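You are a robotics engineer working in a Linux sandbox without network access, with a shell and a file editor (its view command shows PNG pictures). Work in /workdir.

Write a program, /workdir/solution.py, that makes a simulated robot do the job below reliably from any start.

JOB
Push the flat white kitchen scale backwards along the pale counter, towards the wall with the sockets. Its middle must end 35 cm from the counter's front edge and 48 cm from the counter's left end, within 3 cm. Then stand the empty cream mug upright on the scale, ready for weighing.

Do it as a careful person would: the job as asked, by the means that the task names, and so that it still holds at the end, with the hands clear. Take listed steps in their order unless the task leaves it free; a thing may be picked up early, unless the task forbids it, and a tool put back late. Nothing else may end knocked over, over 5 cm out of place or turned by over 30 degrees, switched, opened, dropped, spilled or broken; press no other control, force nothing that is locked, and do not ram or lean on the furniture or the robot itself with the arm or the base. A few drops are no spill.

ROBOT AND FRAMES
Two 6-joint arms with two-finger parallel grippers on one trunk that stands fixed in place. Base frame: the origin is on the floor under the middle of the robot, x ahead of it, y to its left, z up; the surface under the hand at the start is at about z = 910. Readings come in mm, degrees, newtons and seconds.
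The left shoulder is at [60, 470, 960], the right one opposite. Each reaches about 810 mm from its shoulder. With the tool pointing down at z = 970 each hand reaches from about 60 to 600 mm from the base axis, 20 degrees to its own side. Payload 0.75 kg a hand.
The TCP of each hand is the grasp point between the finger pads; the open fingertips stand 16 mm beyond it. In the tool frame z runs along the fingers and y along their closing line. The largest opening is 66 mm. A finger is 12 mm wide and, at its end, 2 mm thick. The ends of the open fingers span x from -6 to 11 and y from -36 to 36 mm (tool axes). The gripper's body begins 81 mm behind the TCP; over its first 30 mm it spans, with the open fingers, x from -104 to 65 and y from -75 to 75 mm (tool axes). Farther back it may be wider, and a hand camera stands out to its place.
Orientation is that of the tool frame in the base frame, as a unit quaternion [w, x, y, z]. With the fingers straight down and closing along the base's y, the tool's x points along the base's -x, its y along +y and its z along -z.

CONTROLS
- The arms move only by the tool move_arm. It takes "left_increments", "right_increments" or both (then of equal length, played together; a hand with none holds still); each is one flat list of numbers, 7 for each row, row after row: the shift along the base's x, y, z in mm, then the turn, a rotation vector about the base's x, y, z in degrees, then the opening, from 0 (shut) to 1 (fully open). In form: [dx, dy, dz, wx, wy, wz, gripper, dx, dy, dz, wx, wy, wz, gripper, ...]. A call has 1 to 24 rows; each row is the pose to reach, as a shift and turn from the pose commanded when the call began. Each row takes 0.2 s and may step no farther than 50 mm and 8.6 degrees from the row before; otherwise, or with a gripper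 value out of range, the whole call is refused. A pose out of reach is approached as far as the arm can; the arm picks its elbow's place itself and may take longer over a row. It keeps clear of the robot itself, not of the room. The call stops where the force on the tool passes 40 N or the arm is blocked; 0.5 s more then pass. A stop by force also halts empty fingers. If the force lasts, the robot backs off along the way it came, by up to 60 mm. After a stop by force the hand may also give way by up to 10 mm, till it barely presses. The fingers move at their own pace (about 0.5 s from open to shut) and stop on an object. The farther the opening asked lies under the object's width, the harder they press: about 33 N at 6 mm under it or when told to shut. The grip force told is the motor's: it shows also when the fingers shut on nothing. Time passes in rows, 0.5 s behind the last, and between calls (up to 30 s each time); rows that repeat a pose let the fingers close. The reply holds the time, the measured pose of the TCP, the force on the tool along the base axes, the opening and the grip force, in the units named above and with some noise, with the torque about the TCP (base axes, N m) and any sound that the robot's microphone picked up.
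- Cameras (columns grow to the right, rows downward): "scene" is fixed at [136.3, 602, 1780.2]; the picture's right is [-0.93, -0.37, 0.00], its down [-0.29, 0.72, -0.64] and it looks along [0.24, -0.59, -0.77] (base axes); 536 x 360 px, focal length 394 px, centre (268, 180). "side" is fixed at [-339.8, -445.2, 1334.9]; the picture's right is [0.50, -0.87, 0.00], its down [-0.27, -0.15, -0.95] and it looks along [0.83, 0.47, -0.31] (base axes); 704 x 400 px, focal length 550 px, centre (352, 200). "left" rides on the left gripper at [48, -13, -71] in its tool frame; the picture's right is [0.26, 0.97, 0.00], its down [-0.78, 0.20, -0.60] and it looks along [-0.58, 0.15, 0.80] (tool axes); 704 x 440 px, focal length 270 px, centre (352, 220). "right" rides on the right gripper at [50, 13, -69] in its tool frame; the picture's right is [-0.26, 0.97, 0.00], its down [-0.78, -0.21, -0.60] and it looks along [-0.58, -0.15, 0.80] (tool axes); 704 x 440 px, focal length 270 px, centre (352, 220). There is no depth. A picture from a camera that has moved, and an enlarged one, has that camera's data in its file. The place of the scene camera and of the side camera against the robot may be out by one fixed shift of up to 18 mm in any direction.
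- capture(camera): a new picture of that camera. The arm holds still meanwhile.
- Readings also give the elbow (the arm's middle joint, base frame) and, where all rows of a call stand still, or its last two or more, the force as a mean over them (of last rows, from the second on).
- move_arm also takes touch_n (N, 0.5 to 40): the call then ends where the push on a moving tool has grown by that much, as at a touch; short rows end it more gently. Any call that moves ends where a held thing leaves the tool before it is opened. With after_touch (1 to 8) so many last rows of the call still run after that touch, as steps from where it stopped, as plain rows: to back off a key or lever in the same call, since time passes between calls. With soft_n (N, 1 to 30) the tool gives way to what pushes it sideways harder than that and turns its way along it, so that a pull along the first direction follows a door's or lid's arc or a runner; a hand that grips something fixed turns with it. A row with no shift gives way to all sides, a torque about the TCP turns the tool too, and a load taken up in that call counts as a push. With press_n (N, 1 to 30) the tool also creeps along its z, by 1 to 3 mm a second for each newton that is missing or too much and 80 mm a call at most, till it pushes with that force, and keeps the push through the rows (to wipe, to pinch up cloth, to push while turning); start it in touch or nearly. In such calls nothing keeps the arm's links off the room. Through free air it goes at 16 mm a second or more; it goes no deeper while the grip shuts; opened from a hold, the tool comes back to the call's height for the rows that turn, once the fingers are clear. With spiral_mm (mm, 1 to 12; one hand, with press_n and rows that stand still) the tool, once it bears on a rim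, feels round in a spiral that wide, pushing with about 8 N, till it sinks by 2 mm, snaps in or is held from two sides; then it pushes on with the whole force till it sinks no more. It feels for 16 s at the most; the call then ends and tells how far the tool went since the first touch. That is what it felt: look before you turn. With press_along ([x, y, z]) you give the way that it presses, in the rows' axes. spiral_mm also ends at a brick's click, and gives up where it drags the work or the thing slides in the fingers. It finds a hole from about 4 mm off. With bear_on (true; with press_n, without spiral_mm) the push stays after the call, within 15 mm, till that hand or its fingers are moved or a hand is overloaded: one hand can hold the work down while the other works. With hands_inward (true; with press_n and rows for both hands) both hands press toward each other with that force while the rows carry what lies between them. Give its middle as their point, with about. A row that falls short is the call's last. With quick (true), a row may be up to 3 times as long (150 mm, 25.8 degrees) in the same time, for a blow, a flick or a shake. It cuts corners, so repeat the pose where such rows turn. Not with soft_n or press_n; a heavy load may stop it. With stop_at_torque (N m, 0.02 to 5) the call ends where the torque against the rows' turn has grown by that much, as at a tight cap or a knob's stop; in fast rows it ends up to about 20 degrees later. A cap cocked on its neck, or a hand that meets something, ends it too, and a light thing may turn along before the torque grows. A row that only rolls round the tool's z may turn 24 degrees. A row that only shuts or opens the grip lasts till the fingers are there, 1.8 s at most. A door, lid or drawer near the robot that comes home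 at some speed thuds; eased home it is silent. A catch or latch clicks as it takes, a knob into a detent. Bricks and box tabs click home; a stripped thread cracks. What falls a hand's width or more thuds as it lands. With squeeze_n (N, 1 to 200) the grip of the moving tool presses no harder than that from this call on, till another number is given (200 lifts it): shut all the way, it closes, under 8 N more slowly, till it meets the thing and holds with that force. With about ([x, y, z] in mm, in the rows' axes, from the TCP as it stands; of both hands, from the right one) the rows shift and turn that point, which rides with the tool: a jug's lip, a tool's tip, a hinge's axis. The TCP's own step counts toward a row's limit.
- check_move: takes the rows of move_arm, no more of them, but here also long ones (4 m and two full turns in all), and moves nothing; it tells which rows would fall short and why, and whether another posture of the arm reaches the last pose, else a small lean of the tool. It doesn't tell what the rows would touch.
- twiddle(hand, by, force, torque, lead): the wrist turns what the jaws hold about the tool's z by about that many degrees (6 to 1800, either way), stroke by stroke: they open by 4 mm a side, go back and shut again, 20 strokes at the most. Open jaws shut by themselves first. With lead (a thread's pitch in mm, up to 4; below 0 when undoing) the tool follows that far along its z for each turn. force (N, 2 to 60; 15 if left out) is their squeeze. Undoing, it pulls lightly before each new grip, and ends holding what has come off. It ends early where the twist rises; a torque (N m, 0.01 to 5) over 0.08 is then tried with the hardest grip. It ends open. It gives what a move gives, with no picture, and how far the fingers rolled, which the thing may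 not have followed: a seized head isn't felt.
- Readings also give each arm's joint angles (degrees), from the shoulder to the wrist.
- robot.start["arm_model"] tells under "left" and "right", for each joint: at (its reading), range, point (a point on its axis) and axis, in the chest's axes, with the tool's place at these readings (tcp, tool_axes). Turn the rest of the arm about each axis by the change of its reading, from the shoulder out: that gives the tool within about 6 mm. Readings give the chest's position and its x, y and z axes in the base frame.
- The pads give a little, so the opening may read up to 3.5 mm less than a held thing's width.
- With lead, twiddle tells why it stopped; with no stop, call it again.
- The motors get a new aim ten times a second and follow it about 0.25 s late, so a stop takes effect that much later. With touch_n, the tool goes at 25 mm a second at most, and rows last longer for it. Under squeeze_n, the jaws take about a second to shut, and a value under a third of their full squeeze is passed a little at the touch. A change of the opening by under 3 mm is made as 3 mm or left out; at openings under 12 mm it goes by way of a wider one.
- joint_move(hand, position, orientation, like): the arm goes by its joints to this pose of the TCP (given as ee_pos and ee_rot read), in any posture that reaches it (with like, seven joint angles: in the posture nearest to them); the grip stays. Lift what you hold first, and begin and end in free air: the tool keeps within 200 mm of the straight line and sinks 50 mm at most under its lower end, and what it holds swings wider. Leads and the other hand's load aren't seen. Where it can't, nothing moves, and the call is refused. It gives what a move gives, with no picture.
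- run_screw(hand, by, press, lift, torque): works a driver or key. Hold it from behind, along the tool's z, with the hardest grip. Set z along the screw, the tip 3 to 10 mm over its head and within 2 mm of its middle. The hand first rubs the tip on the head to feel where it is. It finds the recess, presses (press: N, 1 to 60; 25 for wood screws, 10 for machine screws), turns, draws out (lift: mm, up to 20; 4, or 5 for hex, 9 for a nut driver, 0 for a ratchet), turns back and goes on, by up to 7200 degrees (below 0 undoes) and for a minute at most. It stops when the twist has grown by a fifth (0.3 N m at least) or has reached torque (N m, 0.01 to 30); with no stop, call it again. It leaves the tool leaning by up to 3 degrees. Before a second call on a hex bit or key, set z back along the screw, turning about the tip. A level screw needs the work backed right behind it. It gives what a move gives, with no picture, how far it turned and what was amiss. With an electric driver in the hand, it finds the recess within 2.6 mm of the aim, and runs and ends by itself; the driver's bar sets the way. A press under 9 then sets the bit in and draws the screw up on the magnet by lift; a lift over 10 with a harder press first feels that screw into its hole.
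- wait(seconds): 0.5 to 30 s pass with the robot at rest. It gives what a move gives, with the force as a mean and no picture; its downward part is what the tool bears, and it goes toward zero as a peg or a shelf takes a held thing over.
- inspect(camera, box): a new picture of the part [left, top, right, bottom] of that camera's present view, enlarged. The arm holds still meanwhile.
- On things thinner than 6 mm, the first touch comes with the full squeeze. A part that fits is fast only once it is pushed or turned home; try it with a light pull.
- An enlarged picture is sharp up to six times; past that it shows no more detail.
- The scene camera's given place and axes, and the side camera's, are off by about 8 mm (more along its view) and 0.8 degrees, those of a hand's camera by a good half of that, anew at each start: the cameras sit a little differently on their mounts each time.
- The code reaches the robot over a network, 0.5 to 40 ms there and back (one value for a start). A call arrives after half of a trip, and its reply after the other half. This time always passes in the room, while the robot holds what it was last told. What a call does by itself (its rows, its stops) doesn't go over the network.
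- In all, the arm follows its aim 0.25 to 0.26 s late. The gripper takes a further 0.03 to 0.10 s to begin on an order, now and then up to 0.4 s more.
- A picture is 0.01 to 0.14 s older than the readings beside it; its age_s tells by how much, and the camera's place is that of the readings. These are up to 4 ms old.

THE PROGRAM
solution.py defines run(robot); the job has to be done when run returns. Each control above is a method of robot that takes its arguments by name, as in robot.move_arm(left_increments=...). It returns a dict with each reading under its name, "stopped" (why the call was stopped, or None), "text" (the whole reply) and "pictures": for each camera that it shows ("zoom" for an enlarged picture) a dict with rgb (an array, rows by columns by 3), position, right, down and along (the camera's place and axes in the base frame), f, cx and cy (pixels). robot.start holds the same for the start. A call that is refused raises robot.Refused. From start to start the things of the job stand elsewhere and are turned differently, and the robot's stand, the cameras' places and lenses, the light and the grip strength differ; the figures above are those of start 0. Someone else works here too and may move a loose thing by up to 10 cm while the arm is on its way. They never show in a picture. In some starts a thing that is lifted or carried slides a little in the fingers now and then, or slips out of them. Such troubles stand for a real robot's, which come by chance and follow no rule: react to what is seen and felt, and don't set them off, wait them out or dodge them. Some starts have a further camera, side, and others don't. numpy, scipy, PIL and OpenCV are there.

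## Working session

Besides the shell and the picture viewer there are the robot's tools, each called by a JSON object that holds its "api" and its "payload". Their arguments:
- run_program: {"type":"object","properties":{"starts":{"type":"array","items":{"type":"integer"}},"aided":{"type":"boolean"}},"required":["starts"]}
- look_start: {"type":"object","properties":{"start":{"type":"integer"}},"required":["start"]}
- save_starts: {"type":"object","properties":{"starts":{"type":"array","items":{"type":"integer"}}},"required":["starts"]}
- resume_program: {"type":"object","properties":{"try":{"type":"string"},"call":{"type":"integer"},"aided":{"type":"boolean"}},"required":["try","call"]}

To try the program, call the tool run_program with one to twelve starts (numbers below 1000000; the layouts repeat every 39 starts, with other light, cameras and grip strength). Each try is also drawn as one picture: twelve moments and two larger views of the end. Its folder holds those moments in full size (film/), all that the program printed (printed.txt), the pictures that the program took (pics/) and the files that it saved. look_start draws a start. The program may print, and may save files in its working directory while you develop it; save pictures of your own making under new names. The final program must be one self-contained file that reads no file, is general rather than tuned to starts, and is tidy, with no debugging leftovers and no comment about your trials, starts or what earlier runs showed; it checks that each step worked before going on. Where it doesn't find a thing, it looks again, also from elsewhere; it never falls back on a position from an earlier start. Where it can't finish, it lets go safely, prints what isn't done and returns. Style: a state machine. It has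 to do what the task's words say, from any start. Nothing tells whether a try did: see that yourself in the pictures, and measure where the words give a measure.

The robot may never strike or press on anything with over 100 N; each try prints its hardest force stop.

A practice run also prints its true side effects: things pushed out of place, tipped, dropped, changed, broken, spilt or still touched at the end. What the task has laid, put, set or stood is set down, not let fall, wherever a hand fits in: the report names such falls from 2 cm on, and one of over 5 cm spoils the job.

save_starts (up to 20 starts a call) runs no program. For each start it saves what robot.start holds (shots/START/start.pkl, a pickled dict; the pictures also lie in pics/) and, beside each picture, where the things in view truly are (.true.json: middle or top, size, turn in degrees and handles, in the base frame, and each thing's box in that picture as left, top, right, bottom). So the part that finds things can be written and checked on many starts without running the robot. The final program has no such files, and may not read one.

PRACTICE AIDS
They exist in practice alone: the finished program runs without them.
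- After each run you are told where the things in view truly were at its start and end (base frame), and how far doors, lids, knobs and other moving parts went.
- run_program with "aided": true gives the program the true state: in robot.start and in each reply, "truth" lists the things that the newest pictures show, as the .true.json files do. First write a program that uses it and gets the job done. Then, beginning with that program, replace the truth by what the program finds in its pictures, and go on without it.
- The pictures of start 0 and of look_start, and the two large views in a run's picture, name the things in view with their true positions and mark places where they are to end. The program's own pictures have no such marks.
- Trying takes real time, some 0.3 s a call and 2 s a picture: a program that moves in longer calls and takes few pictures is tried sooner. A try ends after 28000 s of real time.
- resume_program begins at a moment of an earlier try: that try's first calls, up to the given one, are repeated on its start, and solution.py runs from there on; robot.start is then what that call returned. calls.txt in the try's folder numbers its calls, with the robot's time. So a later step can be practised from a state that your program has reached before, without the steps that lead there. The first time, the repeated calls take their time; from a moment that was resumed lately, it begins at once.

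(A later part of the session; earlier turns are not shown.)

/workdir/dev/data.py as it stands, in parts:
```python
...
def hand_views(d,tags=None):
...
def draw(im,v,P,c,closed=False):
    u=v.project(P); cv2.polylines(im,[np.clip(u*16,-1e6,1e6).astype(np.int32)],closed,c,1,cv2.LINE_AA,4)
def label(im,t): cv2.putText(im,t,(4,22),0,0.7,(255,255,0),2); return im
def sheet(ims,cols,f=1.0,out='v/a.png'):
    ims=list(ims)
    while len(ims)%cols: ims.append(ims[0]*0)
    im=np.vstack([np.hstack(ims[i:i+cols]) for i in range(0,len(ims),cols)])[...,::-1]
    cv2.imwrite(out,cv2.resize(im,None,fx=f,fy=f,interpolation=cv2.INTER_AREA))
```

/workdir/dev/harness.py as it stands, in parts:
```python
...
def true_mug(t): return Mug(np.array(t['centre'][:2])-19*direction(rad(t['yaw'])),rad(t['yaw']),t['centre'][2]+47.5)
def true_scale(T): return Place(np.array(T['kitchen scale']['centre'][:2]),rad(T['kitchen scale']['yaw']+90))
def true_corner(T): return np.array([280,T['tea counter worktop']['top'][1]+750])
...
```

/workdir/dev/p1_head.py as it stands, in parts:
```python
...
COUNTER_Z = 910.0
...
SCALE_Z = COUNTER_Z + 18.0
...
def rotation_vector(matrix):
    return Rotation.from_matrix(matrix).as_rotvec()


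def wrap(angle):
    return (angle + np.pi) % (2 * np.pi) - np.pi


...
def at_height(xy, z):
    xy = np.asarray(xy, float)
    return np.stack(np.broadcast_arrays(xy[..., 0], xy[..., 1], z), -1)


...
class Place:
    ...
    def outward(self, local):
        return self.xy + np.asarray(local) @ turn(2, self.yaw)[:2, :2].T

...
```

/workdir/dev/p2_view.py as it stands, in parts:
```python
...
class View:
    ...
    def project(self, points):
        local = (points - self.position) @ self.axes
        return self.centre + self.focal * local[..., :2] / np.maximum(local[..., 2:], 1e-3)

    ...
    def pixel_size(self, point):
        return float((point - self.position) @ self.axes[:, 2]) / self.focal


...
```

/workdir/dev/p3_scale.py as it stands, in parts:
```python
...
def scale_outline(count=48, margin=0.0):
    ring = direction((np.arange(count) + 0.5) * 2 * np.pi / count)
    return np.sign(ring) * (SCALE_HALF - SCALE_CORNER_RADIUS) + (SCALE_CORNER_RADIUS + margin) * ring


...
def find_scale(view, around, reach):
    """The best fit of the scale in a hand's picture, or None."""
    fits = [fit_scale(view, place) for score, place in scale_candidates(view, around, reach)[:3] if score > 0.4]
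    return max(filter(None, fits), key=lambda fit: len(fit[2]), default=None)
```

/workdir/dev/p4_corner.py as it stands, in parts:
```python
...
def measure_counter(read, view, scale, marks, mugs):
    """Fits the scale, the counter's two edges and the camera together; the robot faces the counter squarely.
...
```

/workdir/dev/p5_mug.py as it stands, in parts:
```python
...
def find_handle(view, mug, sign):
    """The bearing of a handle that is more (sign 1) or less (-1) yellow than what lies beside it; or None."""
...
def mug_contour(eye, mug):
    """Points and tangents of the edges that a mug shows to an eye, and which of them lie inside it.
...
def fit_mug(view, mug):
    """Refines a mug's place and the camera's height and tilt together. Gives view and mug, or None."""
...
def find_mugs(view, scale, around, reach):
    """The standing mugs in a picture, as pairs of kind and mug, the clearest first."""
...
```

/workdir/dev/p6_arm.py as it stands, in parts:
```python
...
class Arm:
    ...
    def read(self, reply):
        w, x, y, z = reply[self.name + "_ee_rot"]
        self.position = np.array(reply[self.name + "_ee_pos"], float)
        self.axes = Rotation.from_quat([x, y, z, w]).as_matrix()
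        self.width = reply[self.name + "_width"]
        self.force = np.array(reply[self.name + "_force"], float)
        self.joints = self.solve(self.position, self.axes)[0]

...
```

```bash
cd /workdir; cat dev/p7_plan.py dev/harness.py dev/data.py
```

```text
# ---------------------------------------------------------------- planning

LANE_HALF_WIDTH = 175.0


@dataclass
class Room:
    """What the hands have to keep clear of. The back of the counter, where the appliances stand,
    counts as taken but for a lane to the scale's goal."""
    goal: np.ndarray = None
    mugs: tuple = ()

    def clearance(self, points):
        """For each set of points, the least distance of them from the mugs and the back of the counter."""
        lane = -np.inf if self.goal is None else LANE_HALF_WIDTH - np.abs(points[..., 1] - self.goal[1])
        return np.minimum(np.maximum(FREE_AIR_X + 30 - points[..., 0], lane).min(-1), self.mug_clearance(points))

    def mug_clearance(self, points):
        least = np.full(points.shape[:-2], 1e3)
        for mug in self.mugs:
            least = np.minimum(least, mug.distance(points).min(-1))
        return least

    def hides(self, eyes, points):
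        """Whether a mug stands between each eye and each point."""
        hidden = np.zeros((len(eyes), len(points)), bool)
        for mug in self.mugs:
            rays = eyes[:, None] - points
            level = rays[..., :2] * np.clip((mug.rim - points[:, 2]) / rays[..., 2], 0, 1)[..., None]
            nearest = np.clip(((mug.xy - points[:, :2]) * level).sum(-1) / (norm(level) ** 2 + 1e-6), 0, 1)
            hidden |= (norm(points[:, :2] + nearest[..., None] * level - mug.xy) < MUG_RADIUS + 6) & (points[:, 2] < mug.rim - 35)
        return hidden


def in_free_air(hull):
    return (hull[..., 2].min(-1) >= FREE_AIR_Z - 1) & (hull[..., 0].max(-1) <= FREE_AIR_X + 1)


def way_out(arm, room, position, axes):
    """Where the best straight way from a pose into the free air ends; the hand isn't turned on it."""
    hull = placed(arm.hull(), position, axes)
    if in_free_air(hull):
        return position
    angles = grid(bearing(arm.shoulder - position) + rad(span(75, 15)), rad(np.arange(20, 91, 10))).reshape(-1, 2)
    ways = at_height(direction(angles[:, 0]) * np.cos(angles[:, 1:]), np.sin(angles[:, 1]))
    lengths = np.maximum((FREE_AIR_Z - hull[:, 2].min()) / ways[:, 2], (hull[:, 0].max() - FREE_AIR_X) / np.maximum(-ways[:, 0], 0.01))
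    shifts = (lengths[:, None] * np.linspace(0, 1, 13)[1:])[..., None] * ways[:, None]
    spare = arm.solve(position + shifts, axes)[1].min(1)
    clear = np.minimum(room.clearance(hull + shifts[:, :, None]), 30)
    return position + shifts[np.argmax(clear.min(1) + clear.mean(1) + 3 * np.minimum(spare, 8) - lengths / 30), -1]


def choose_lookout(arm, room, poses, needed, wanted, tried, cost):
    """The best of these poses for a picture that shows the needed points, and many of the wanted ones; or None.

    cost(eyes, axes) tells what else speaks against a pose; places near the eyes tried before are shunned."""
    positions, axes = poses
    if not len(positions):
        return None
    eyes = positions + axes @ arm.camera.position
    margins = np.minimum(arm.margins(positions, axes, needed), 7) * ~room.hides(eyes, needed)
    seen = (arm.margins(positions, axes, wanted) > 3) & ~room.hides(eyes, wanted)
    costs = (cost(eyes, axes) + (7 - margins.min(1)) / 3 + (7 - margins.mean(1)) - 2 * seen.mean(1)
             + 0.15 * np.abs(arm.solve(positions, axes)[0] - arm.joints).sum(1))
    for eye in tried:
        costs += 3 * (norm(eyes - eye) < 0.25 * (eye[2] - COUNTER_Z))
    for k in np.argsort(costs)[:3000]:
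        hull = placed(arm.hull(), positions[k], axes[k])
        if room.clearance(hull) > 20 and hull[:, 2].min() > SCALE_Z + 40:
            return positions[k], axes[k]
    return None


def scale_marks(scale):
    corners = grid([-98.0, -74.0], [-66.0, 32.0]).reshape(-1, 2)
    return at_height(scale.outward(np.concatenate([corners, [DISPLAY, LOGO + [0, 21], LOGO - [0, 21]]])), SCALE_Z)


def survey_pose(arm, room, scale, corner, tried):
    """A pose high up, about midway between the scale and the counter's left end, that shows them both."""
    if corner is None:
        needed, middle = scale_marks(scale), scale.xy[1] + 240
        wanted = at_height(grid(COUNTER_FRONT + np.array([0, 100]), scale.xy[1] + np.arange(280, 700, 50)), COUNTER_Z).reshape(-1, 3)
    else:
        needed = np.concatenate([scale_marks(scale), at_height(corner + [[0, 0], [80, 0], [0, -120]], COUNTER_Z)])
        wanted = at_height(corner + [[0, -200], [0, -280], [0, -360], [0, -440], [130, 0], [180, 0]], COUNTER_Z)
        middle = (scale.xy[1] + corner[1]) / 2
    poses = arm.lookouts(np.concatenate([needed, wanted]).mean(0), [COUNTER_FRONT + 25, middle - 150, 1200],
                         [COUNTER_FRONT + 140, middle + 200, 1440])
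    return choose_lookout(arm, room, poses, needed, wanted, tried,
                          lambda eyes, _: np.abs(eyes[:, 1] - middle) / 200 + np.maximum(1330 - eyes[:, 2], 0) / 100)


def overhead_pose(arm, room, needed, wanted, tried):
    """A pose for a steep look down at some points."""
    middle = needed.mean(0)
    poses = arm.lookouts(middle, middle + [-300, -200, 180], middle + [120, 350, 380])
    return choose_lookout(arm, room, poses, needed, wanted, tried, lambda eyes, _: norm(eyes[:, :2] - middle[:2]) / 120)


def close_pose(arm, room, position, axes, needed, heights, tried):
    """A pose much like the given one, some way over it, from which the needed points are in sight."""
    def cost(eyes, others):
        shift = eyes - others @ arm.camera.position - position
        return norm(shift[:, :2]) / 90 + shift[:, 2] / 120 + norm(rotation_vector(others @ axes.T)) / rad(16)

    return choose_lookout(arm, room, arm.poses_over(position, axes, *heights), needed, needed, tried, cost)


# ---------------------------------------------------------------- planning the pushes

PUSH_Z = COUNTER_Z + 8.5
RUN_UP = 22.0


def scale_holds():
    """Ways to set the open fingers against the scale so that it can't turn: against a side, or astride a corner.

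    Each is the middle between the tips with their heading, the way the scale then goes, and the leeway in that."""
    holds = [(Place(-SCALE_HALF * direction(way), way), way, rad(3)) for way in rad([0, 90, -90])]
    for side in (1, -1):
        for heading in rad([35, 45, 55]):
            gap = FULL_OPENING * direction(heading)[::-1]
            holds.append((Place((gap / 2 - SCALE_HALF) * [1, side], side * heading), side * bearing(SCALE_HALF - gap), rad(7)))
    return holds


@dataclass
class Push:
    arm: Arm
    hold: Place
    tilt: float
    shift: np.ndarray

    def pose(self, scale, along, height=0.0):
        """The tool's pose when it has gone so far from its first touch."""
        axes = tool_axes(scale.yaw + self.hold.yaw, self.tilt)
        tips = scale.outward(self.hold.xy) + np.asarray(along, float)[..., None] * unit(self.shift)
        return at_height(tips - (axes @ [-2, 0, 16])[:2], PUSH_Z + height - (axes @ [3, 0, 16])[2]), axes


def plan_leg(arms, room, scale, hold, shift):
    """The cost of one straight push, and the push as it is best made; the cost is infinite if it can't be."""
    best = np.inf, None
    along = np.linspace(0, norm(shift), 2 + int(norm(shift) / 20))
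    swept = room.mug_clearance(at_height(scale.outward(scale_outline(96)) + along[:, None, None] * unit(shift), SCALE_Z))
    if swept.min() < min(10, swept[0] - 1) or swept.min() <= 0:
        return best
    along = np.concatenate([[-RUN_UP - 15, -RUN_UP], along[::2], along[-1:]])
    heights = np.where(along < -RUN_UP, 45.0, 0.0)
    for arm, tilt in product(arms, rad([0, 6, 12, 18, 24, 30, 36])):
        push = Push(arm, hold, tilt, shift)
        positions, axes = push.pose(scale, along, heights)
        joints, spare = arm.solve(positions, axes)
        cost = (tilt / rad(25)) ** 2 + max(45 - spare.min(), 0) / 40 + max(25 - swept.min(), 0) / 25
        if spare.min() > 12 and np.abs(joints[:, 5]).max() < rad(140) and cost < best[0]:
            clear = room.clearance(placed(arm.hull(), positions, axes)).min()
            cost += max(30 - clear, 0) / 10
            if clear > 10 and cost < best[0]:
                best = cost, push
    return best


def plan_push(arms, room, scale):
    """The first of one or two pushes that bring the scale to its goal, or at least nearer; or None."""
    wanted, holds = room.goal - scale.xy, scale_holds()
    plans = []
    for hold, way, leeway in holds:
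        way = scale.yaw + way + np.clip(wrap(bearing(wanted) - scale.yaw - way), -leeway, leeway)
        plans.append([(hold, max(wanted @ direction(way), 0) * direction(way))])
    for (first, way, _), (second, then, _) in permutations(holds, 2):
        ways = direction(scale.yaw + np.array([way, then]))
        if abs(np.sin(way - then)) > 0.25:
            lengths = np.linalg.solve(ways.T, wanted)
            if lengths.min() > 10:
                plans.append(list(zip((first, second), lengths[:, None] * ways)))

    def left_over(plan):
        return norm(wanted - sum(shift for _, shift in plan))

    def effort(plan):
        sideways = sum(abs(hold.yaw) > rad(80) for hold, _ in plan)
        return len(plan) + 1.5 * sideways + (left_over(plan) / 9) ** 2

    best = np.inf, None
    for plan in sorted((p for p in plans if left_over(p) < min(0.75 * norm(wanted), 22)), key=effort):
        cost, place, pushes = effort(plan), scale, []
        for hold, shift in plan:
            if cost < best[0]:
                more, push = plan_leg(arms, room, place, hold, shift)
                cost, place, pushes = cost + more, Place(place.xy + shift, place.yaw), pushes + [push]
        if cost < best[0]:
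            best = cost, pushes[0]
    return best[1]


# ---------------------------------------------------------------- planning the mug's way

CARRY_RIM = SCALE_Z + 22.0 + MUG_HEIGHT


@dataclass
class Pinch:
    """A grip on a mug's wall, one finger inside: on the hand's left (side 1) or right, the hand leaning along the wall."""
    arm: Arm
    side: int
    tilt: float

    def pose(self, xy, rim, heading):
        axes = tool_axes(heading, self.tilt)
        wall = (MUG_RADIUS - MUG_WALL / 2) * direction(heading + self.side * np.pi / 2)
        depth = np.interp(self.tilt, rad([20, 45]), [15.0, 9.0])
        return at_height(xy + wall + 7 * np.tan(self.tilt) * direction(heading), rim - depth) - axes @ [3, 0, 2], axes

    def clear_pose(self, xy, rim, heading):
        """The pose with the fingers just drawn out of the mug."""
        return self.pose(xy - 10 * np.tan(self.tilt) * direction(heading), rim + 38, heading)


@dataclass
class Carry:
    pinch: Pinch
    heading: float
    turn: float
    via: np.ndarray
    target: Mug
    cost: float

    def way(self, mug):
        """Middles, rim heights and headings from over the mug's place to over its target."""
        stops = np.array([mug.xy, self.via, self.target.xy])
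        marks = np.concatenate([[0], np.cumsum(norm(np.diff(stops, axis=0)) + 1e-6)])
        along = np.linspace(0, marks[-1], 2 + int(max(marks[-1] / 18, abs(self.turn) / rad(5))))
        xy = np.stack([np.interp(along, marks, column) for column in stops.T], -1)
        rims = np.interp(marks[-1] - along, [0, 60], [self.target.rim + 16, CARRY_RIM])
        return xy, rims, self.heading + self.turn * along / marks[-1]


def carried_points(xy, rims, yaws):
    """Points low on the outline of a mug with its handle, for each of its places."""
    handle = np.array([[HANDLE_REACH], [60.0]]) * direction(yaws)[:, None]
    outline = np.concatenate([np.broadcast_to(MUG_RADIUS * RING[::3], (len(xy), 16, 2)), handle], 1)
    return at_height(xy[:, None] + outline, rims[:, None] - 60)


def pinch_costs(pinch, room, mug, headings):
    """What speaks against each heading for a pinch on a mug that stands in a place."""
    arm, costs = pinch.arm, np.full(len(headings), np.inf)
    positions, axes = pinch.pose(mug.xy, mug.rim, headings)
    joints, spare = arm.solve(positions, axes)
    for higher in (pinch.pose(mug.xy, mug.rim + 16, headings), pinch.clear_pose(mug.xy, mug.rim, headings)):
        spare = np.minimum(spare, arm.solve(*higher)[1])
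    able = (spare > 7) & (np.abs(joints[:, 5]) < rad(140)) & (np.abs(joints[:, 3]) < rad(100))
    if mug.yaw is not None:
        able &= np.abs(wrap(headings + pinch.side * np.pi / 2 - mug.yaw)) > rad(45)
    hull = placed(arm.hull(), positions[able], axes[able])
    clear = room.clearance(hull)
    if mug.yaw is not None:
        clear = np.minimum(clear, mug.handle_distance(hull).min(-1) + 4)
    costs[able] = np.where(clear > 10, np.maximum(28 - clear, 0) / 12 + np.maximum(25 - spare[able], 0) / 20, np.inf)
    return costs


def plan_carry(arms, room, mug, targets):
    """The best way to take the mug to one of the targets (pairs of a cost and a place); or None.

    The room must not hold this mug itself."""
    headings, options = rad(np.arange(-180, 180, 6.0)), []
    for arm, side, tilt in product(arms, (1, -1), rad(np.arange(6, 49, 3))):
        pinch = Pinch(arm, side, tilt)
        picks = pinch_costs(pinch, room, mug, headings) + (tilt / rad(26)) ** 3
        if np.isfinite(picks).any():
            for cost, target in targets:
                turns = wrap(headings - headings[:, None])
                costs = cost + picks[:, None] + pinch_costs(pinch, room, target, headings) + np.abs(turns) / rad(150)
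                for i in np.argsort(costs.min(1))[:6]:
                    j = np.argmin(costs[i])
                    options.append(Carry(pinch, headings[i], turns[i, j], mug.xy, target, costs[i, j]))
    for carry in sorted((c for c in options if c.cost < np.inf), key=lambda c: c.cost)[:150]:
        end, arm = carry.target.xy, carry.pinch.arm
        for via in ((mug.xy + end) / 2, np.array([min(mug.xy[0], 450), end[1] + 50]), np.array([330.0, (mug.xy[1] + end[1]) / 2])):
            carry.via = via
            xy, rims, heading = carry.way(mug)
            positions, axes = carry.pinch.pose(xy, rims, heading)
            joints, spare = arm.solve(positions, axes)
            load = room.clearance(carried_points(xy, rims, mug.yaw + heading - carry.heading))
            if (spare.min() > 4 and np.abs(np.diff(joints, axis=0)).max() < rad(20) and load.min() > min(15, load[0] - 1)
                    and room.clearance(placed(arm.hull(MUG_WALL), positions, axes)).min() > 10):
                return carry
    return None


def scale_targets(scale, arms):
    """Places for the mug on the scale: its middle, or a little toward the nearer shoulder."""
    toward = unit(min((arm.shoulder[:2] - scale.xy for arm in arms), key=norm))
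    return [(offset / 14, Mug(scale.xy + offset * toward, None, SCALE_Z + MUG_HEIGHT)) for offset in (0, 8, 16)]


def free_spots(room, scale, mug):
    """Places on the counter's front where the mug can stand for a while, the nearest first."""
    spots = grid(COUNTER_FRONT + np.array([75, 130, 185]), room.goal[1] + np.arange(-100, 401, 50)).reshape(-1, 2)
    from_scale = norm(np.maximum(np.abs(scale.inward(spots)) - SCALE_HALF, 0))
    able = (from_scale > HANDLE_REACH + 15) & (room.mug_clearance(at_height(spots[:, None], COUNTER_Z)) > HANDLE_REACH + 15)
    return [Mug(xy, None) for xy in sorted(spots[able & (norm(spots - mug.xy) > 50)], key=lambda xy: norm(xy - mug.xy))]


# ======== development only
import pickle, traceback, time
np.set_printoptions(precision=1,suppress=True,linewidth=200)
def note_truth(truth,r):
    T=r.get('truth') or []
    m=sorted([t for t in T if t['name']=='mug'],key=lambda t:t['centre'][1])
    for t in T: truth[t['name']]=t
    if len(m)==2 and 'blue' not in truth: truth['blue']=m[1]
    if 'blue' in truth and m:
        d=[norm(np.array(t['centre'])-truth['blue']['centre']) for t in m]
        for t,e in zip(m,d):
            truth['blue' if (e==min(d) and (len(m)==2 or e<15)) else 'cream']=t
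    elif m: truth['cream']=m[0]
def true_mug(t): return Mug(np.array(t['centre'][:2])-19*direction(rad(t['yaw'])),rad(t['yaw']),t['centre'][2]+47.5)
def true_scale(T): return Place(np.array(T['kitchen scale']['centre'][:2]),rad(T['kitchen scale']['yaw']+90))
def true_corner(T): return np.array([280,T['tea counter worktop']['top'][1]+750])
class Spy:
    def __init__(s,robot): s._r=robot; s.start=robot.start; s.Refused=robot.Refused; s.log=[('start',{},robot.start)]; s.truth={}; note_truth(s.truth,robot.start)
    def __getattr__(s,n):
        f=getattr(s._r,n)
        def g(**k):
            r=f(**k); s.log.append((n,k,r)); note_truth(s.truth,r); return r
        return g
    def mark(s,tag,**k): s.log.append(('mark',dict(tag=tag,**k),{}))
    def save(s): pickle.dump(s.log,open('log.pkl','wb'))
import pickle,glob,json,sys,time
sys.path.insert(0,'dev')
exec(''.join(open(f).read() for f in sorted(glob.glob('dev/p[1-7]_*.py'))+['dev/harness.py']))
def hand_views(d,tags=None):
    L=pickle.load(open(d+'/log.pkl','rb')); s=L[0][2]
    arms={n:Arm(n,s) for n in('left','right')}
    for a in arms.values():
        a.mount_shift=mount_shift(a.camera)
    truth={}; tag=None
    for name,k,r in L:
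        if name=='mark': tag=k['tag']
        if 'left_ee_pos' in r:
            for a in arms.values(): a.read(r)
        note_truth(truth,r)
        if name=='capture' and k['camera'] in arms:
            a=arms[k['camera']]; p=r['pictures'][a.name]; v=View.of(p)
            if a.mount_shift is None and a.width>64: a.mount_shift=mount_shift(a.in_tool_axes(v))
            if tags is not None and tag not in tags: continue
            v=v.corrected(a.axes@(a.mount_shift if a.mount_shift is not None else np.zeros(3)),np.zeros(3))
            v.free=a.free_picture(a.in_tool_axes(v),a.width,3 if a.mount_shift is not None else 20)
            yield tag,a,v,np.ascontiguousarray(p['rgb']).copy(),dict(truth)
def draw(im,v,P,c,closed=False):
    u=v.project(P); cv2.polylines(im,[np.clip(u*16,-1e6,1e6).astype(np.int32)],closed,c,1,cv2.LINE_AA,4)
def label(im,t): cv2.putText(im,t,(4,22),0,0.7,(255,255,0),2); return im
def sheet(ims,cols,f=1.0,out='v/a.png'):
    ims=list(ims)
    while len(ims)%cols: ims.append(ims[0]*0)
    im=np.vstack([np.hstack(ims[i:i+cols]) for i in range(0,len(ims),cols)])[...,::-1]
    cv2.imwrite(out,cv2.resize(im,None,fx=f,fy=f,interpolation=cv2.INTER_AREA))
```

```bash
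cd /workdir; cat dev/exp2.py dev/exp4.py; cat dev/t4.py dev/t9.py dev/t8.py; ls shots | head -30; ls runs/006_start0 runs/006_start0/pics | head -60
```

```text
def run(robot):
    robot=Spy(robot)
    try: exp(robot)
    finally: robot.save()
def outline(count=720):
    a=(np.arange(count)+.5)*2*np.pi/count
    c=np.sign(direction(a))*(SCALE_HALF-20)+20*direction(a)
    d=np.concatenate([[0],np.cumsum(norm(np.roll(c,-1,0)-c))]); s=np.arange(0,d[-1],1.0)
    return np.stack([np.interp(s,d,np.append(c[:,k],c[0,k])) for k in (0,1)],-1)
def exp(robot):
    arms={n:Arm(n,robot.start) for n in('left','right')}
    for a in arms.values(): a.mount_shift=mount_shift(a.camera)
    def move(a,path,opening=None,free=True,**k):
        if opening is not None: a.opening=opening
        path=list(path)+[path[-1]]
        while path:
            part,path=path[:20],path[20:]
            r=robot.move_arm(**{a.name+'_increments':a.rows(part,a.opening)},**k)
            for b in arms.values(): b.read(r)
            if r['stopped']:
                a.aim=a.position,a.axes; print('STOP',r['stopped'][:60]); return r
        if free: a.learn_sag()
        return r
    def settle(a,P,A,n=2):
        for i in range(n):
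            move(a,a.line(P,A))
            e=a.position-P
            if norm(e)<2: break
        return e
    def show(tag,a):
        robot.mark(tag,arm=a.name); robot.capture(camera=a.name); robot.capture(camera='scene')
        s,m=T['kitchen scale'],T['cream']
        print(tag,'tcp',a.position,'F',a.force,'w',a.width,'scale',s['centre'],s['yaw'],s['tilt'],'mug',m['centre'],m['yaw'],m['tilt'],m['foot_top_z'])
    def park(a): move(a,a.swing(np.array([270,a.side*480,1130.]),tool_axes(0,rad(10)),1050))
    T=robot.truth
    top=T['tea counter worktop']; goal=np.array([630,top['top'][1]+750-480]); S=Place(np.array(T['kitchen scale']['centre'][:2]),rad(T['kitchen scale']['yaw']+90))
    a,b=(arms['left'],arms['right']) if goal[1]>0 else (arms['right'],arms['left'])
    park(b)
    d=unit(goal-S.xy); O=S.outward(outline()); n=len(O)
    j=np.array([ (i+np.argmin(np.abs(norm(np.roll(O,-i,0)[:120]-O[i])-66)))%n for i in range(n)])
    mid=(O+O[j])/2-S.xy; off=np.abs(mid@[-d[1],d[0]])+1e3*(mid@d>0); i=np.argmin(off)
    ch=O[j[i]]-O[i]; head=bearing(ch)+np.pi/2; c0=S.xy+mid[i]; c1=c0+goal-S.xy
    def pose(c,t,z=917):
        A=tool_axes(head,t); return at_height(c,z)-A@[3,0,16]-at_height(2*direction(head),0),A
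    for t in rad(np.arange(10,46,2)):
        if min(a.solve(*pose(c,t))[1] for c in (c0,c1))>20 and a.solve(*pose(c0-25*d,t,980))[1]>10: break
    print('dir',np.degrees(bearing(d)),'head',np.degrees(wrap(head)),'tilt',np.degrees(t))
    move(a,a.swing(*pose(c0-25*d,t,1030),1020)); move(a,a.line(*pose(c0-25*d,t,975))); show('over',a)
    print(settle(a,*pose(c0-25*d,t))); show('down',a)
    N=int(np.ceil(norm(c1-c0)/70))
    for k in range(1,N+1):
        P,A=pose(c0+(c1-c0)*k/N,t); move(a,a.line(P,A,10)); print(a.position-P); show('push',a)
    move(a,a.line(*pose(c1-25*d,t,925))); move(a,a.line(*pose(c1-60*d,t,975))); show('pushed',a)
    S=Place(np.array(T['kitchen scale']['centre'][:2]))
    move(a,a.swing(*pose(c1-160*d,t,1060),1000))
    M=Place(np.array(T['cream']['centre'][:2]),rad(T['cream']['yaw'])); B=np.array(T['blue']['centre'][:2])
    def gpose(c,head,side,t,z):
        A=tool_axes(head,t); back=8*np.tan(t)
        return at_height(c+37*direction(head+side*np.pi/2)+back*direction(head),z+95-11)-A@[3,0,2],A
    best=None
    for t in rad(np.arange(10,58,2)):
      for side in (1,-1):
        hs=rad(np.arange(-180,180,5.))
        sp2=[min(a.solve(*gpose(S.xy,h,side,t,z))[1] for z in (925,955)) for h in hs]
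        if max(sp2)<10: continue
        for h in hs:
            if abs(wrap(h+side*np.pi/2-M.yaw))<rad(50): continue
            P,A=gpose(M.xy,h,side,t,910)
            sp=min(a.solve(P,A)[1],a.solve(P+55*UP,A)[1])
            if sp<10 or abs(a.solve(P,A)[0][5])>rad(100): continue
            H=placed(a.hull(50),P,A); cl=np.hypot(np.maximum(norm(H[:,:2]-B)-39,0),np.maximum(H[:,2]-1005,0)).min()
            if cl<15: continue
            c=np.degrees(t)-min(sp,40)/10
            if best is None or c<best[0]: best=(c,t,side,h,hs[np.argmax(sp2)])
    c,t,side,h,h2=best; print('grasp tilt',np.degrees(t),side,np.degrees([h,h2]))
    move(a,a.swing(*gpose(M.xy,h,side,t,965),1030)); show('hover',a)
    move(a,a.line(*gpose(M.xy,h,side,t,945)),50); print(settle(a,*gpose(M.xy,h,side,t,910))); show('in',a)
    move(a,[a.joints],0); show('shut',a)
    move(a,a.line(*gpose(M.xy,h,side,t,950),10)); show('lift',a)
    via=np.array([min(M.xy[0],470),S.xy[1]+40])
    move(a,a.line(*gpose(via,h+wrap(h2-h)/2,side,t,950),20)); show('via',a)
    move(a,a.line(*gpose(S.xy,h2,side,t,950),20)); show('above',a)
    for z in (938,930,924):
        P,A=gpose(S.xy,h2,side,t,z); move(a,a.line(P,A,5)); print(a.position-P); show('lower',a)
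    move(a,[a.joints],50); show('open',a)
    P,A=gpose(S.xy,h2,side,t,928); move(a,a.line(P-60*A[:,2]*[.5,.5,1],A,10)); show('out',a)
    move(a,a.line(P-60*A[:,2]+[-120,0,40],A),66)
    park(a); show('end',a)
def run(robot):
    robot=Spy(robot)
    try: exp(robot)
    finally: robot.save()
def exp(robot):
    arms={n:Arm(n,robot.start) for n in('left','right')}
    for a in arms.values(): a.mount_shift=mount_shift(a.camera)
    def move(a,path):
        path=list(path)+[path[-1]]
        while path:
            part,path=path[:20],path[20:]
            r=robot.move_arm(**{a.name+'_increments':a.rows(part,a.opening)})
            for b in arms.values(): b.read(r)
            if r['stopped']:
                a.aim=a.position,a.axes; print('STOP',r['stopped'][:60]); return r
        a.learn_sag()
    def park(a): move(a,a.swing(np.array([270,a.side*480,1130.]),tool_axes(0,rad(10)),1050))
    T=robot.truth; L,R=arms['left'],arms['right']
    S=true_scale(T); C=true_corner(T); M=true_mug(T['cream']); room=Room(None,(M,))
    park(R)
    def look(pose,tag):
        move(L,L.swing(*pose,1050)); robot.mark(tag,arm='left'); v=View.of(robot.capture(camera='left')['pictures']['left']); return v
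    look(survey_pose(L,Room(),S,None,[]),'survey')
    e=[L.position+L.axes@L.camera.position]
    for i in range(2):
        v=look(survey_pose(L,room,S,C,e),'survey'); e.append(v.position)
    look(mug_pose(L,room,M.xy,M.rim,[]),'mug')
exec(open('dev/data.py').read())
ims=[]
for d in sys.argv[1:]:
    for i,(tag,a,v,im,T) in enumerate(hand_views(d,['survey'])):
        if a.name!='left': continue
        S0=true_scale(T); co=true_corner(T); DBG.clear()
        out=f'{d[5:]} {i} eye{np.round(v.position-[0,S0.xy[1],0])} '; t=time.time()
        f=find_scale(v,S0.xy,(200,200)); r=None
        if f:
            v2,S,m=f
            tilt=np.array([v2.position[2]-v.position[2],*rotation_vector(v2.axes@v.axes.T)[:2]])
            r=measure_counter(v2,S,m,tilt); out+=f'n{len(m)} '
        else: out+='NO SCALE'
        if r:
            v2,S,C=r; out+=f'S{S.xy-S0.xy} {np.degrees(S.yaw):.1f} rel{S.xy-C-(S0.xy-co)} '
            draw(im,v2,at_height(S.outward(scale_outline()),SCALE_Z),(255,0,0),True); draw(im,v2,at_height(C+np.array([[0,-600],[0,0],[300,0]]),COUNTER_Z),(0,255,0))
        print(out,*[x for y in DBG for x in (y if isinstance(y,tuple) else [y])],round(time.time()-t,1))
        if not r or len(m)<4: ims.append(label(im,f'{d[5:]} {i}'))
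sheet(ims[:12],3,.7)
exec(open('dev/data.py').read())
ims=[]
def tl(v2,v): return np.array([v2.position[2]-v.position[2],*np.degrees(rotation_vector(v2.axes@v.axes.T)[:2])])
for d in sys.argv[1:]:
    for i,(tag,a,v,im,T) in enumerate(hand_views(d,['mug','hover'])):
        M=true_mug(T['cream']); B=true_mug(T['blue']); t=time.time(); DBG.clear()
        c=rim_candidates(v,np.array([430,50.]),(190,420),1005); out=f'{d[5:]} {tag[0]}{i} '
        ks=[(mug_kind(v,Mug(xy)),xy) for s,xy in c if s>0.45]; out+=' '.join(str(k) for k,xy in ks if k)
        c=[xy for k,xy in ks if k=='cream']
        if not c and tag=='hover': c=[ks[0][1]]
        r=fit_mug(v,Mug(c[0]),CAMERA_SLACK) if c else None
        if r:
            v2,m=r; h=find_handle(v2,m,1)
            out+=f' err{m.xy-M.xy} cam{tl(v2,v)} h{None if h is None else round(np.degrees(wrap(h-M.yaw)))}'
            f=find_scale(v,true_scale(T).xy,(80,80))
            if f and len(f[2])==4: out+=f' scale cam{tl(f[0],v)} err{f[1].xy-true_scale(T).xy}'
            for P in list(mug_contour(v2.position,m))[0]: cv2.circle(im,tuple((v2.project(P)*16).astype(int)),8,(0,255,0),-1,cv2.LINE_AA,4)
            u=v2.project(at_height(m.xy,975)); r_=max(70/v2.pixel_size(at_height(m.xy,985)),60)
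            im=cv2.warpAffine(im,np.array([[130/r_,0,130-u[0]*130/r_],[0,130/r_,130-u[1]*130/r_]]),(260,260),flags=cv2.INTER_CUBIC); ims.append(im)
        print(out,DBG)
sheet(ims[:18],6,1)
print('calibration')
rows=[]
for d in sys.argv[1:]:
    for i,(tag,a,v,im,T) in enumerate(hand_views(d,['mug','survey'])):
        if a.name!='left': continue
        f=find_scale(v,true_scale(T).xy,(120,120))
        if not f or len(f[2])<4: continue
        v2=f[0]; M=true_mug(T['cream']); c=[xy for s,xy in rim_candidates(v2,M.xy,(60,60),1005) if s>.6 and mug_kind(v2,Mug(xy))=='cream']
        if not c: continue
        DBG.clear(); r=fit_mug(v2,Mug(c[0]),np.array([20,.1,.1]))
        if r: print(d[5:],tag,round(v2.position[2]-1005),round(norm(v2.position[:2]-M.xy)),tl(r[0],v2),DBG)
exec(open('dev/data.py').read())
def load(s):
    st=pickle.load(open(f'shots/{s}/start.pkl','rb')); T={}
    for f in sorted(glob.glob(f'shots/{s}/pics/*.true.json'))[::-1]: note_truth(T,{'truth':json.load(open(f))['things']})
    arms=[Arm(n,st) for n in ('left','right')]
    return arms,true_scale(T),true_corner(T)+[-11,0]+GOAL_FROM_CORNER,true_mug(T['cream']),true_mug(T['blue']) if 'blue' in T else Mug(np.array([430,200.]),1.57)
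if __name__=='__main__':
  for s in range(20):
    arms,S,G,M,B=load(s); out=f'{s} {G-S.xy}'; t=time.time()
    for i in range(3):
        if norm(G-S.xy)<14: break
        p=plan_push(arms,Room(G,(M,B)),S)
        if p is None: out+=' NONE'; break
        cl=Room(G,(M,B)).clearance(placed(p.arm.hull(),*p.pose(S,np.linspace(-22,norm(p.shift),10)))).min()
        out+=f' | {p.arm.name[0]} h{np.degrees(p.hold.yaw):.0f} t{np.degrees(p.tilt):.0f} {np.round(p.shift)} c{cl:.0f}'; S=Place(S.xy+p.shift,S.yaw)
    t1=time.time(); c=plan_carry(arms,Room(G,(B,)),M,scale_targets(Place(G),arms))
    out+=' || '+(f'{c.pinch.arm.name[0]} s{c.pinch.side} t{np.degrees(c.pinch.tilt):.0f} h{np.degrees(c.heading):.0f} turn{np.degrees(c.turn):.0f} off{norm(c.target.xy-G):.0f} via{np.round(c.via)} {c.cost:.1f}' if c else 'NONE')
    print(out,round(t1-t,1),round(time.time()-t1,1))
0
1
10
11
12
13
14
15
16
17
18
19
2
3
4
5
6
7
8
9
runs/006_start0:
calls.txt
film
film.png
log.pkl
pics
printed.txt
solution.py

runs/006_start0/pics:
000_left.json
000_left.png
000_right.json
000_right.png
000_scene.json
000_scene.png
000_side.json
000_side.png
004_right.json
004_right.png
005_scene.json
005_scene.png
008_right.json
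008_right.png
009_scene.json
009_scene.png
011_right.json
011_right.png
012_scene.json
012_scene.png
014_right.json
014_right.png
015_scene.json
015_scene.png
017_right.json
017_right.png
018_scene.json
018_scene.png
021_right.json
021_right.png
022_scene.json
022_scene.png
026_right.json
026_right.png
027_scene.json
027_scene.png
031_right.json
031_right.png
032_scene.json
032_scene.png
034_right.json
034_right.png
035_scene.json
035_scene.png
037_right.json
037_right.png
038_scene.json
038_scene.png
040_right.json
040_right.png
```

View /workdir/start0/pics/000_scene.png

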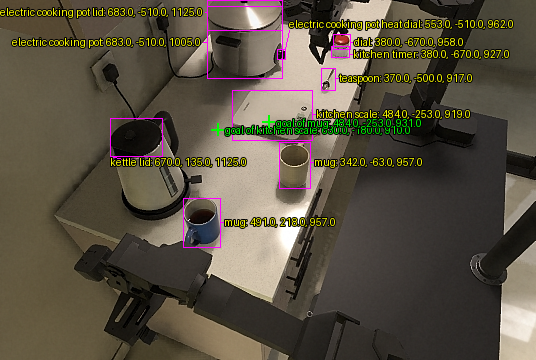

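```bash
cd /workdir; cat > dev/t4.py <<'EOF'
exec(open('dev/data.py').read())
ims=[]
for d in sys.argv[1:]:
    for i,(tag,a,v,im,T) in enumerate(hand_views(d,['survey'])):
        if a.name!='left': continue
        S0=true_scale(T); co=true_corner(T); M=true_mug(T['cream']); B=true_mug(T['blue']) if 'blue' in T else M
        out=f'{d[5:]} {i} eye{np.round(v.position-[0,S0.xy[1],0])} '; t=time.time()
        f=find_scale(v,S0.xy,(200,200)); r=None
        if f:
            v2,S,m=f
            mugs=find_mugs(v2,S,np.array([430,S.xy[1]+250]),(190,420))
            r=measure_counter(v,v2,S,m,[x for k,x in mugs]); out+=f'n{len(m)} '
        else: out+='NO SCALE'
        if r:
            v2,S,C,sg=r; out+=f'S{S.xy-S0.xy} {np.degrees(S.yaw-S0.yaw):.1f} rel{S.xy-C-(S0.xy-co)} s{sg:.1f} '
            draw(im,v2,at_height(S.outward(scale_outline()),SCALE_Z),(255,0,0),True); draw(im,v2,at_height(C+np.array([[0,-600],[0,0],[300,0]]),COUNTER_Z),(0,255,0))
        if f:
            for k,x in find_mugs(v2,S,np.array([430,S.xy[1]+250]),(190,420)):
                tm=M if k=='cream' else B
                out+=f' {k[0]}{np.round(x.xy-tm.xy-(S.xy-S0.xy))}h{None if x.yaw is None else round(np.degrees(wrap(x.yaw-tm.yaw)))}'
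        print(out,round(time.time()-t,1))
        if not r or len(m)<4: ims.append(label(im,f'{d[5:]} {i}'))
sheet(ims[:12],3,.7)
EOF
cat > dev/t9.py <<'EOF'
exec(open('dev/data.py').read())
ims=[]
def tl(v2,v): return np.array([v2.position[2]-v.position[2],*np.degrees(rotation_vector(v2.axes@v.axes.T)[:2])])
for d in sys.argv[1:]:
    for i,(tag,a,v,im,T) in enumerate(hand_views(d,['mug','hover'])):
        M=true_mug(T['cream']); B=true_mug(T['blue']); t=time.time()
        ks=find_mugs(v,None,np.array([430,50.]),(190,420)); out=f'{d[5:]} {tag[0]}{i} '+' '.join(k for k,m in ks)
        c=[m for k,m in ks if k=='cream']
        r=fit_mug(v,c[0]) if c else None
        if r:
            v2,m=r; h=find_handle(v2,m,1)
            out+=f' err{m.xy-M.xy} cam{tl(v2,v)} h{None if h is None else round(np.degrees(wrap(h-M.yaw)))}'
            f=find_scale(v,true_scale(T).xy,(80,80))
            if f and len(f[2])==4: out+=f' scale cam{tl(f[0],v)} err{f[1].xy-true_scale(T).xy}'
            for P in list(mug_contour(v2.position,m))[0]: cv2.circle(im,tuple((v2.project(P)*16).astype(int)),8,(0,255,0),-1,cv2.LINE_AA,4)
            u=v2.project(at_height(m.xy,975)); r_=max(70/v2.pixel_size(at_height(m.xy,985)),60)
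            im=cv2.warpAffine(im,np.array([[130/r_,0,130-u[0]*130/r_],[0,130/r_,130-u[1]*130/r_]]),(260,260),flags=cv2.INTER_CUBIC); ims.append(im)
        print(out)
sheet(ims[:18],6,1,'v/b.png')
EOF
python3 dev/t4.py runs/008*; python3 dev/t9.py runs/008* runs/005* runs/006*
```

```text
008_start12 0 eye[ 329.  358. 1370.] n4 S[  0.2 -10.1] 0.3 rel[10.9 -3.4] s3.1  c[-1.  1.]hNone o[3. 4.]h3 1.0
008_start12 1 eye[ 452.  427. 1319.] n4 S[ -6.4 -15. ] 0.7 rel[ 9.2 -2.5] s3.1  o[2. 4.]h0 c[1. 2.]h-2 1.2
008_start12 2 eye[ 331.  354. 1344.] n4 S[  0.4 -13.7] 0.1 rel[11.  -2.4] s3.1  c[-1.  2.]hNone o[-2.  4.]h0 0.9
008_start15 0 eye[ 333.  384. 1373.] NO SCALE 0.5
008_start15 1 eye[ 456.  439. 1325.] NO SCALE 0.6
008_start15 2 eye[ 341.  371. 1374.] NO SCALE 0.6
008_start17 0 eye[ 367.  234. 1390.] n4 S[ 6.5 -8.4] -0.2 rel[10.4  3.4] s4.4  o[-4.  1.]h0 0.7
008_start17 1 eye[ 445.  360. 1417.] n4 S[11.2 -8.8] -0.5 rel[10.3 -1.3] s3.0  o[-2.  2.]h3 1.0
008_start17 2 eye[ 323.  376. 1300.] n4 S[-0.1 -5.7] -0.0 rel[11.8  0.2] s2.8  c[-0.  2.]hNone o[-3.  3.]hNone 1.0
008_start19 0 eye[ 322.  362. 1375.] n4 S[  7.5 -11. ] -0.1 rel[11.4 -0.8] s3.6  c[-0.  3.]h0 o[-2.  2.]h0 1.1
008_start19 1 eye[ 412.  470. 1324.] n4 S[  6.  -17.8] 0.7 rel[ 10.7 374.2] s2.1  c[-0.  5.]h0 o[-3.  5.]h0 0.9
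008_start19 2 eye[ 316.  439. 1421.] n4 S[  8.8 -13. ] 0.1 rel[11.4 -1.9] s2.8  c[-0.  3.]h0 o[-3.  5.]h0 1.1
008_start2 0 eye[ 364.  227. 1387.] n4 S[-61.7  -1.1] 3.6 rel[11.3  2.7] s2.5  c[12. -2.]h0 o[12. -2.]h6 1.2
008_start2 1 eye[ 443.  198. 1270.] n4  c[-6.  1.]hNone o[-12.   8.]hNone 1.0
008_start2 2 eye[ 448.  347. 1356.] n4 S[-9.1 -3.2] 0.3 rel[10.6 -3.8] s1.7  c[ 2. -0.]h0 1.1
008_start4 0 eye[ 360.  246. 1365.] n3 S[ -5.6 -13.9] 1.4 rel[11.8  5. ] s4.2  c[-1.  3.]hNone o[-1.  2.]h0 0.7
008_start4 1 eye[ 312.  363. 1434.] n4 S[22.4 -8.8] -1.4 rel[12.4  0.1] s2.4  c[-7.  4.]hNone o[-5.  4.]h0 1.1
008_start4 2 eye[ 445.  370. 1351.] n4 S[ 0.9 -4.2] 0.6 rel[12.2 -3.1] s2.3  c[-3.  3.]h0 o[-3.  6.]h0 0.9
008_start7 0 eye[ 321.  245. 1318.] n3 S[ -3.5 -11.6] 2.0 rel[10.9 12.9] s6.5  c[1. 3.]h3 o[-0. -1.]hNone 0.8
008_start7 1 eye[ 372.  347. 1363.] n4 S[ 7.4 -4.1] 0.2 rel[10.9 -1.5] s3.3  c[-1.  3.]h3 o[-1.  5.]h0 1.0
008_start7 2 eye[ 407.  451. 1263.] n4 S[ 4.3 -5.8] 0.4 rel[10.9 -2.2] s2.6  o[-1.  5.]h0 c[-1.  4.]h3 1.1
008_start8 0 eye[ 347.  262. 1395.] n4 S[ 0.8 -9.4] 0.1 rel[11.1 -0.6] s2.6  c[1. 1.]h-1 o[2. 3.]h0 1.0
008_start8 1 eye[ 328.  129. 1318.] n4 S[ 5.2 -9.4] -0.1 rel[11.2  4. ] s6.6  o[-1.  3.]h0 1.0
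008_start8 2 eye[ 454.  228. 1302.] n4  o[12.  1.]hNone 1.1
008_start12 m0 cream err[ 5.3 -5. ] cam[-1.6 -2.2  1.1] h-2 scale cam[ 5.8 -2.7  2.5] err[-0.6 -9.8]
008_start15 m0 cream other err[15.6  1.6] cam[-14.5   3.8  -5.6] h6
008_start17 m0 cream other err[-2.2 -1.8] cam[-1.9 -0.   2.7] h-3
008_start19 m0 cream other err[12.2 -6.6] cam[-2.1 -2.9 -1.5] h0 scale cam[ 5.5 -3.  -0.6] err[ 11.4 -11. ]
008_start2 m0 cream other err[ 0.9 -5.7] cam[-9.   0.1  1.1] h3 scale cam[3.9 1.1 3.2] err[-8.2 -4.5]
008_start4 m0 cream other err[4.7 2.8] cam[-4.1  2.1  0.8] h-6
008_start7 m0 cream other err[13.1 12.8] cam[-4.3  2.1 -3.4] h3 scale cam[ 3.1  0.1 -2.2] err[20.6  3.4]
008_start8 m0 other cream err[ 4.1 -1.2] cam[-4.5 -1.4 -0.3] h-1
005_start1 m0 cream err[ 1.  -4.4] cam[-6.7 -4.1  1.7] h-6
005_start1 m1 cream err[-5.9 -4.9] cam[-6.3 -2.5  0.6] hNone
005_start14 m0 cream err[-0.1  5.7] cam[-11.6   2.6   0.1] h0
005_start14 m1 cream err[-6.8  4.8] cam[1.3 0.  0.6] h-81
005_start6 m0 cream err[-2.9 -3.3] cam[ 5.  -2.   1.7] h-1
005_start6 m1 
006_start0 h0 cream err[-4.  2.] cam[-5.2 -1.4  0.2] hNone
006_start14 h0 
```

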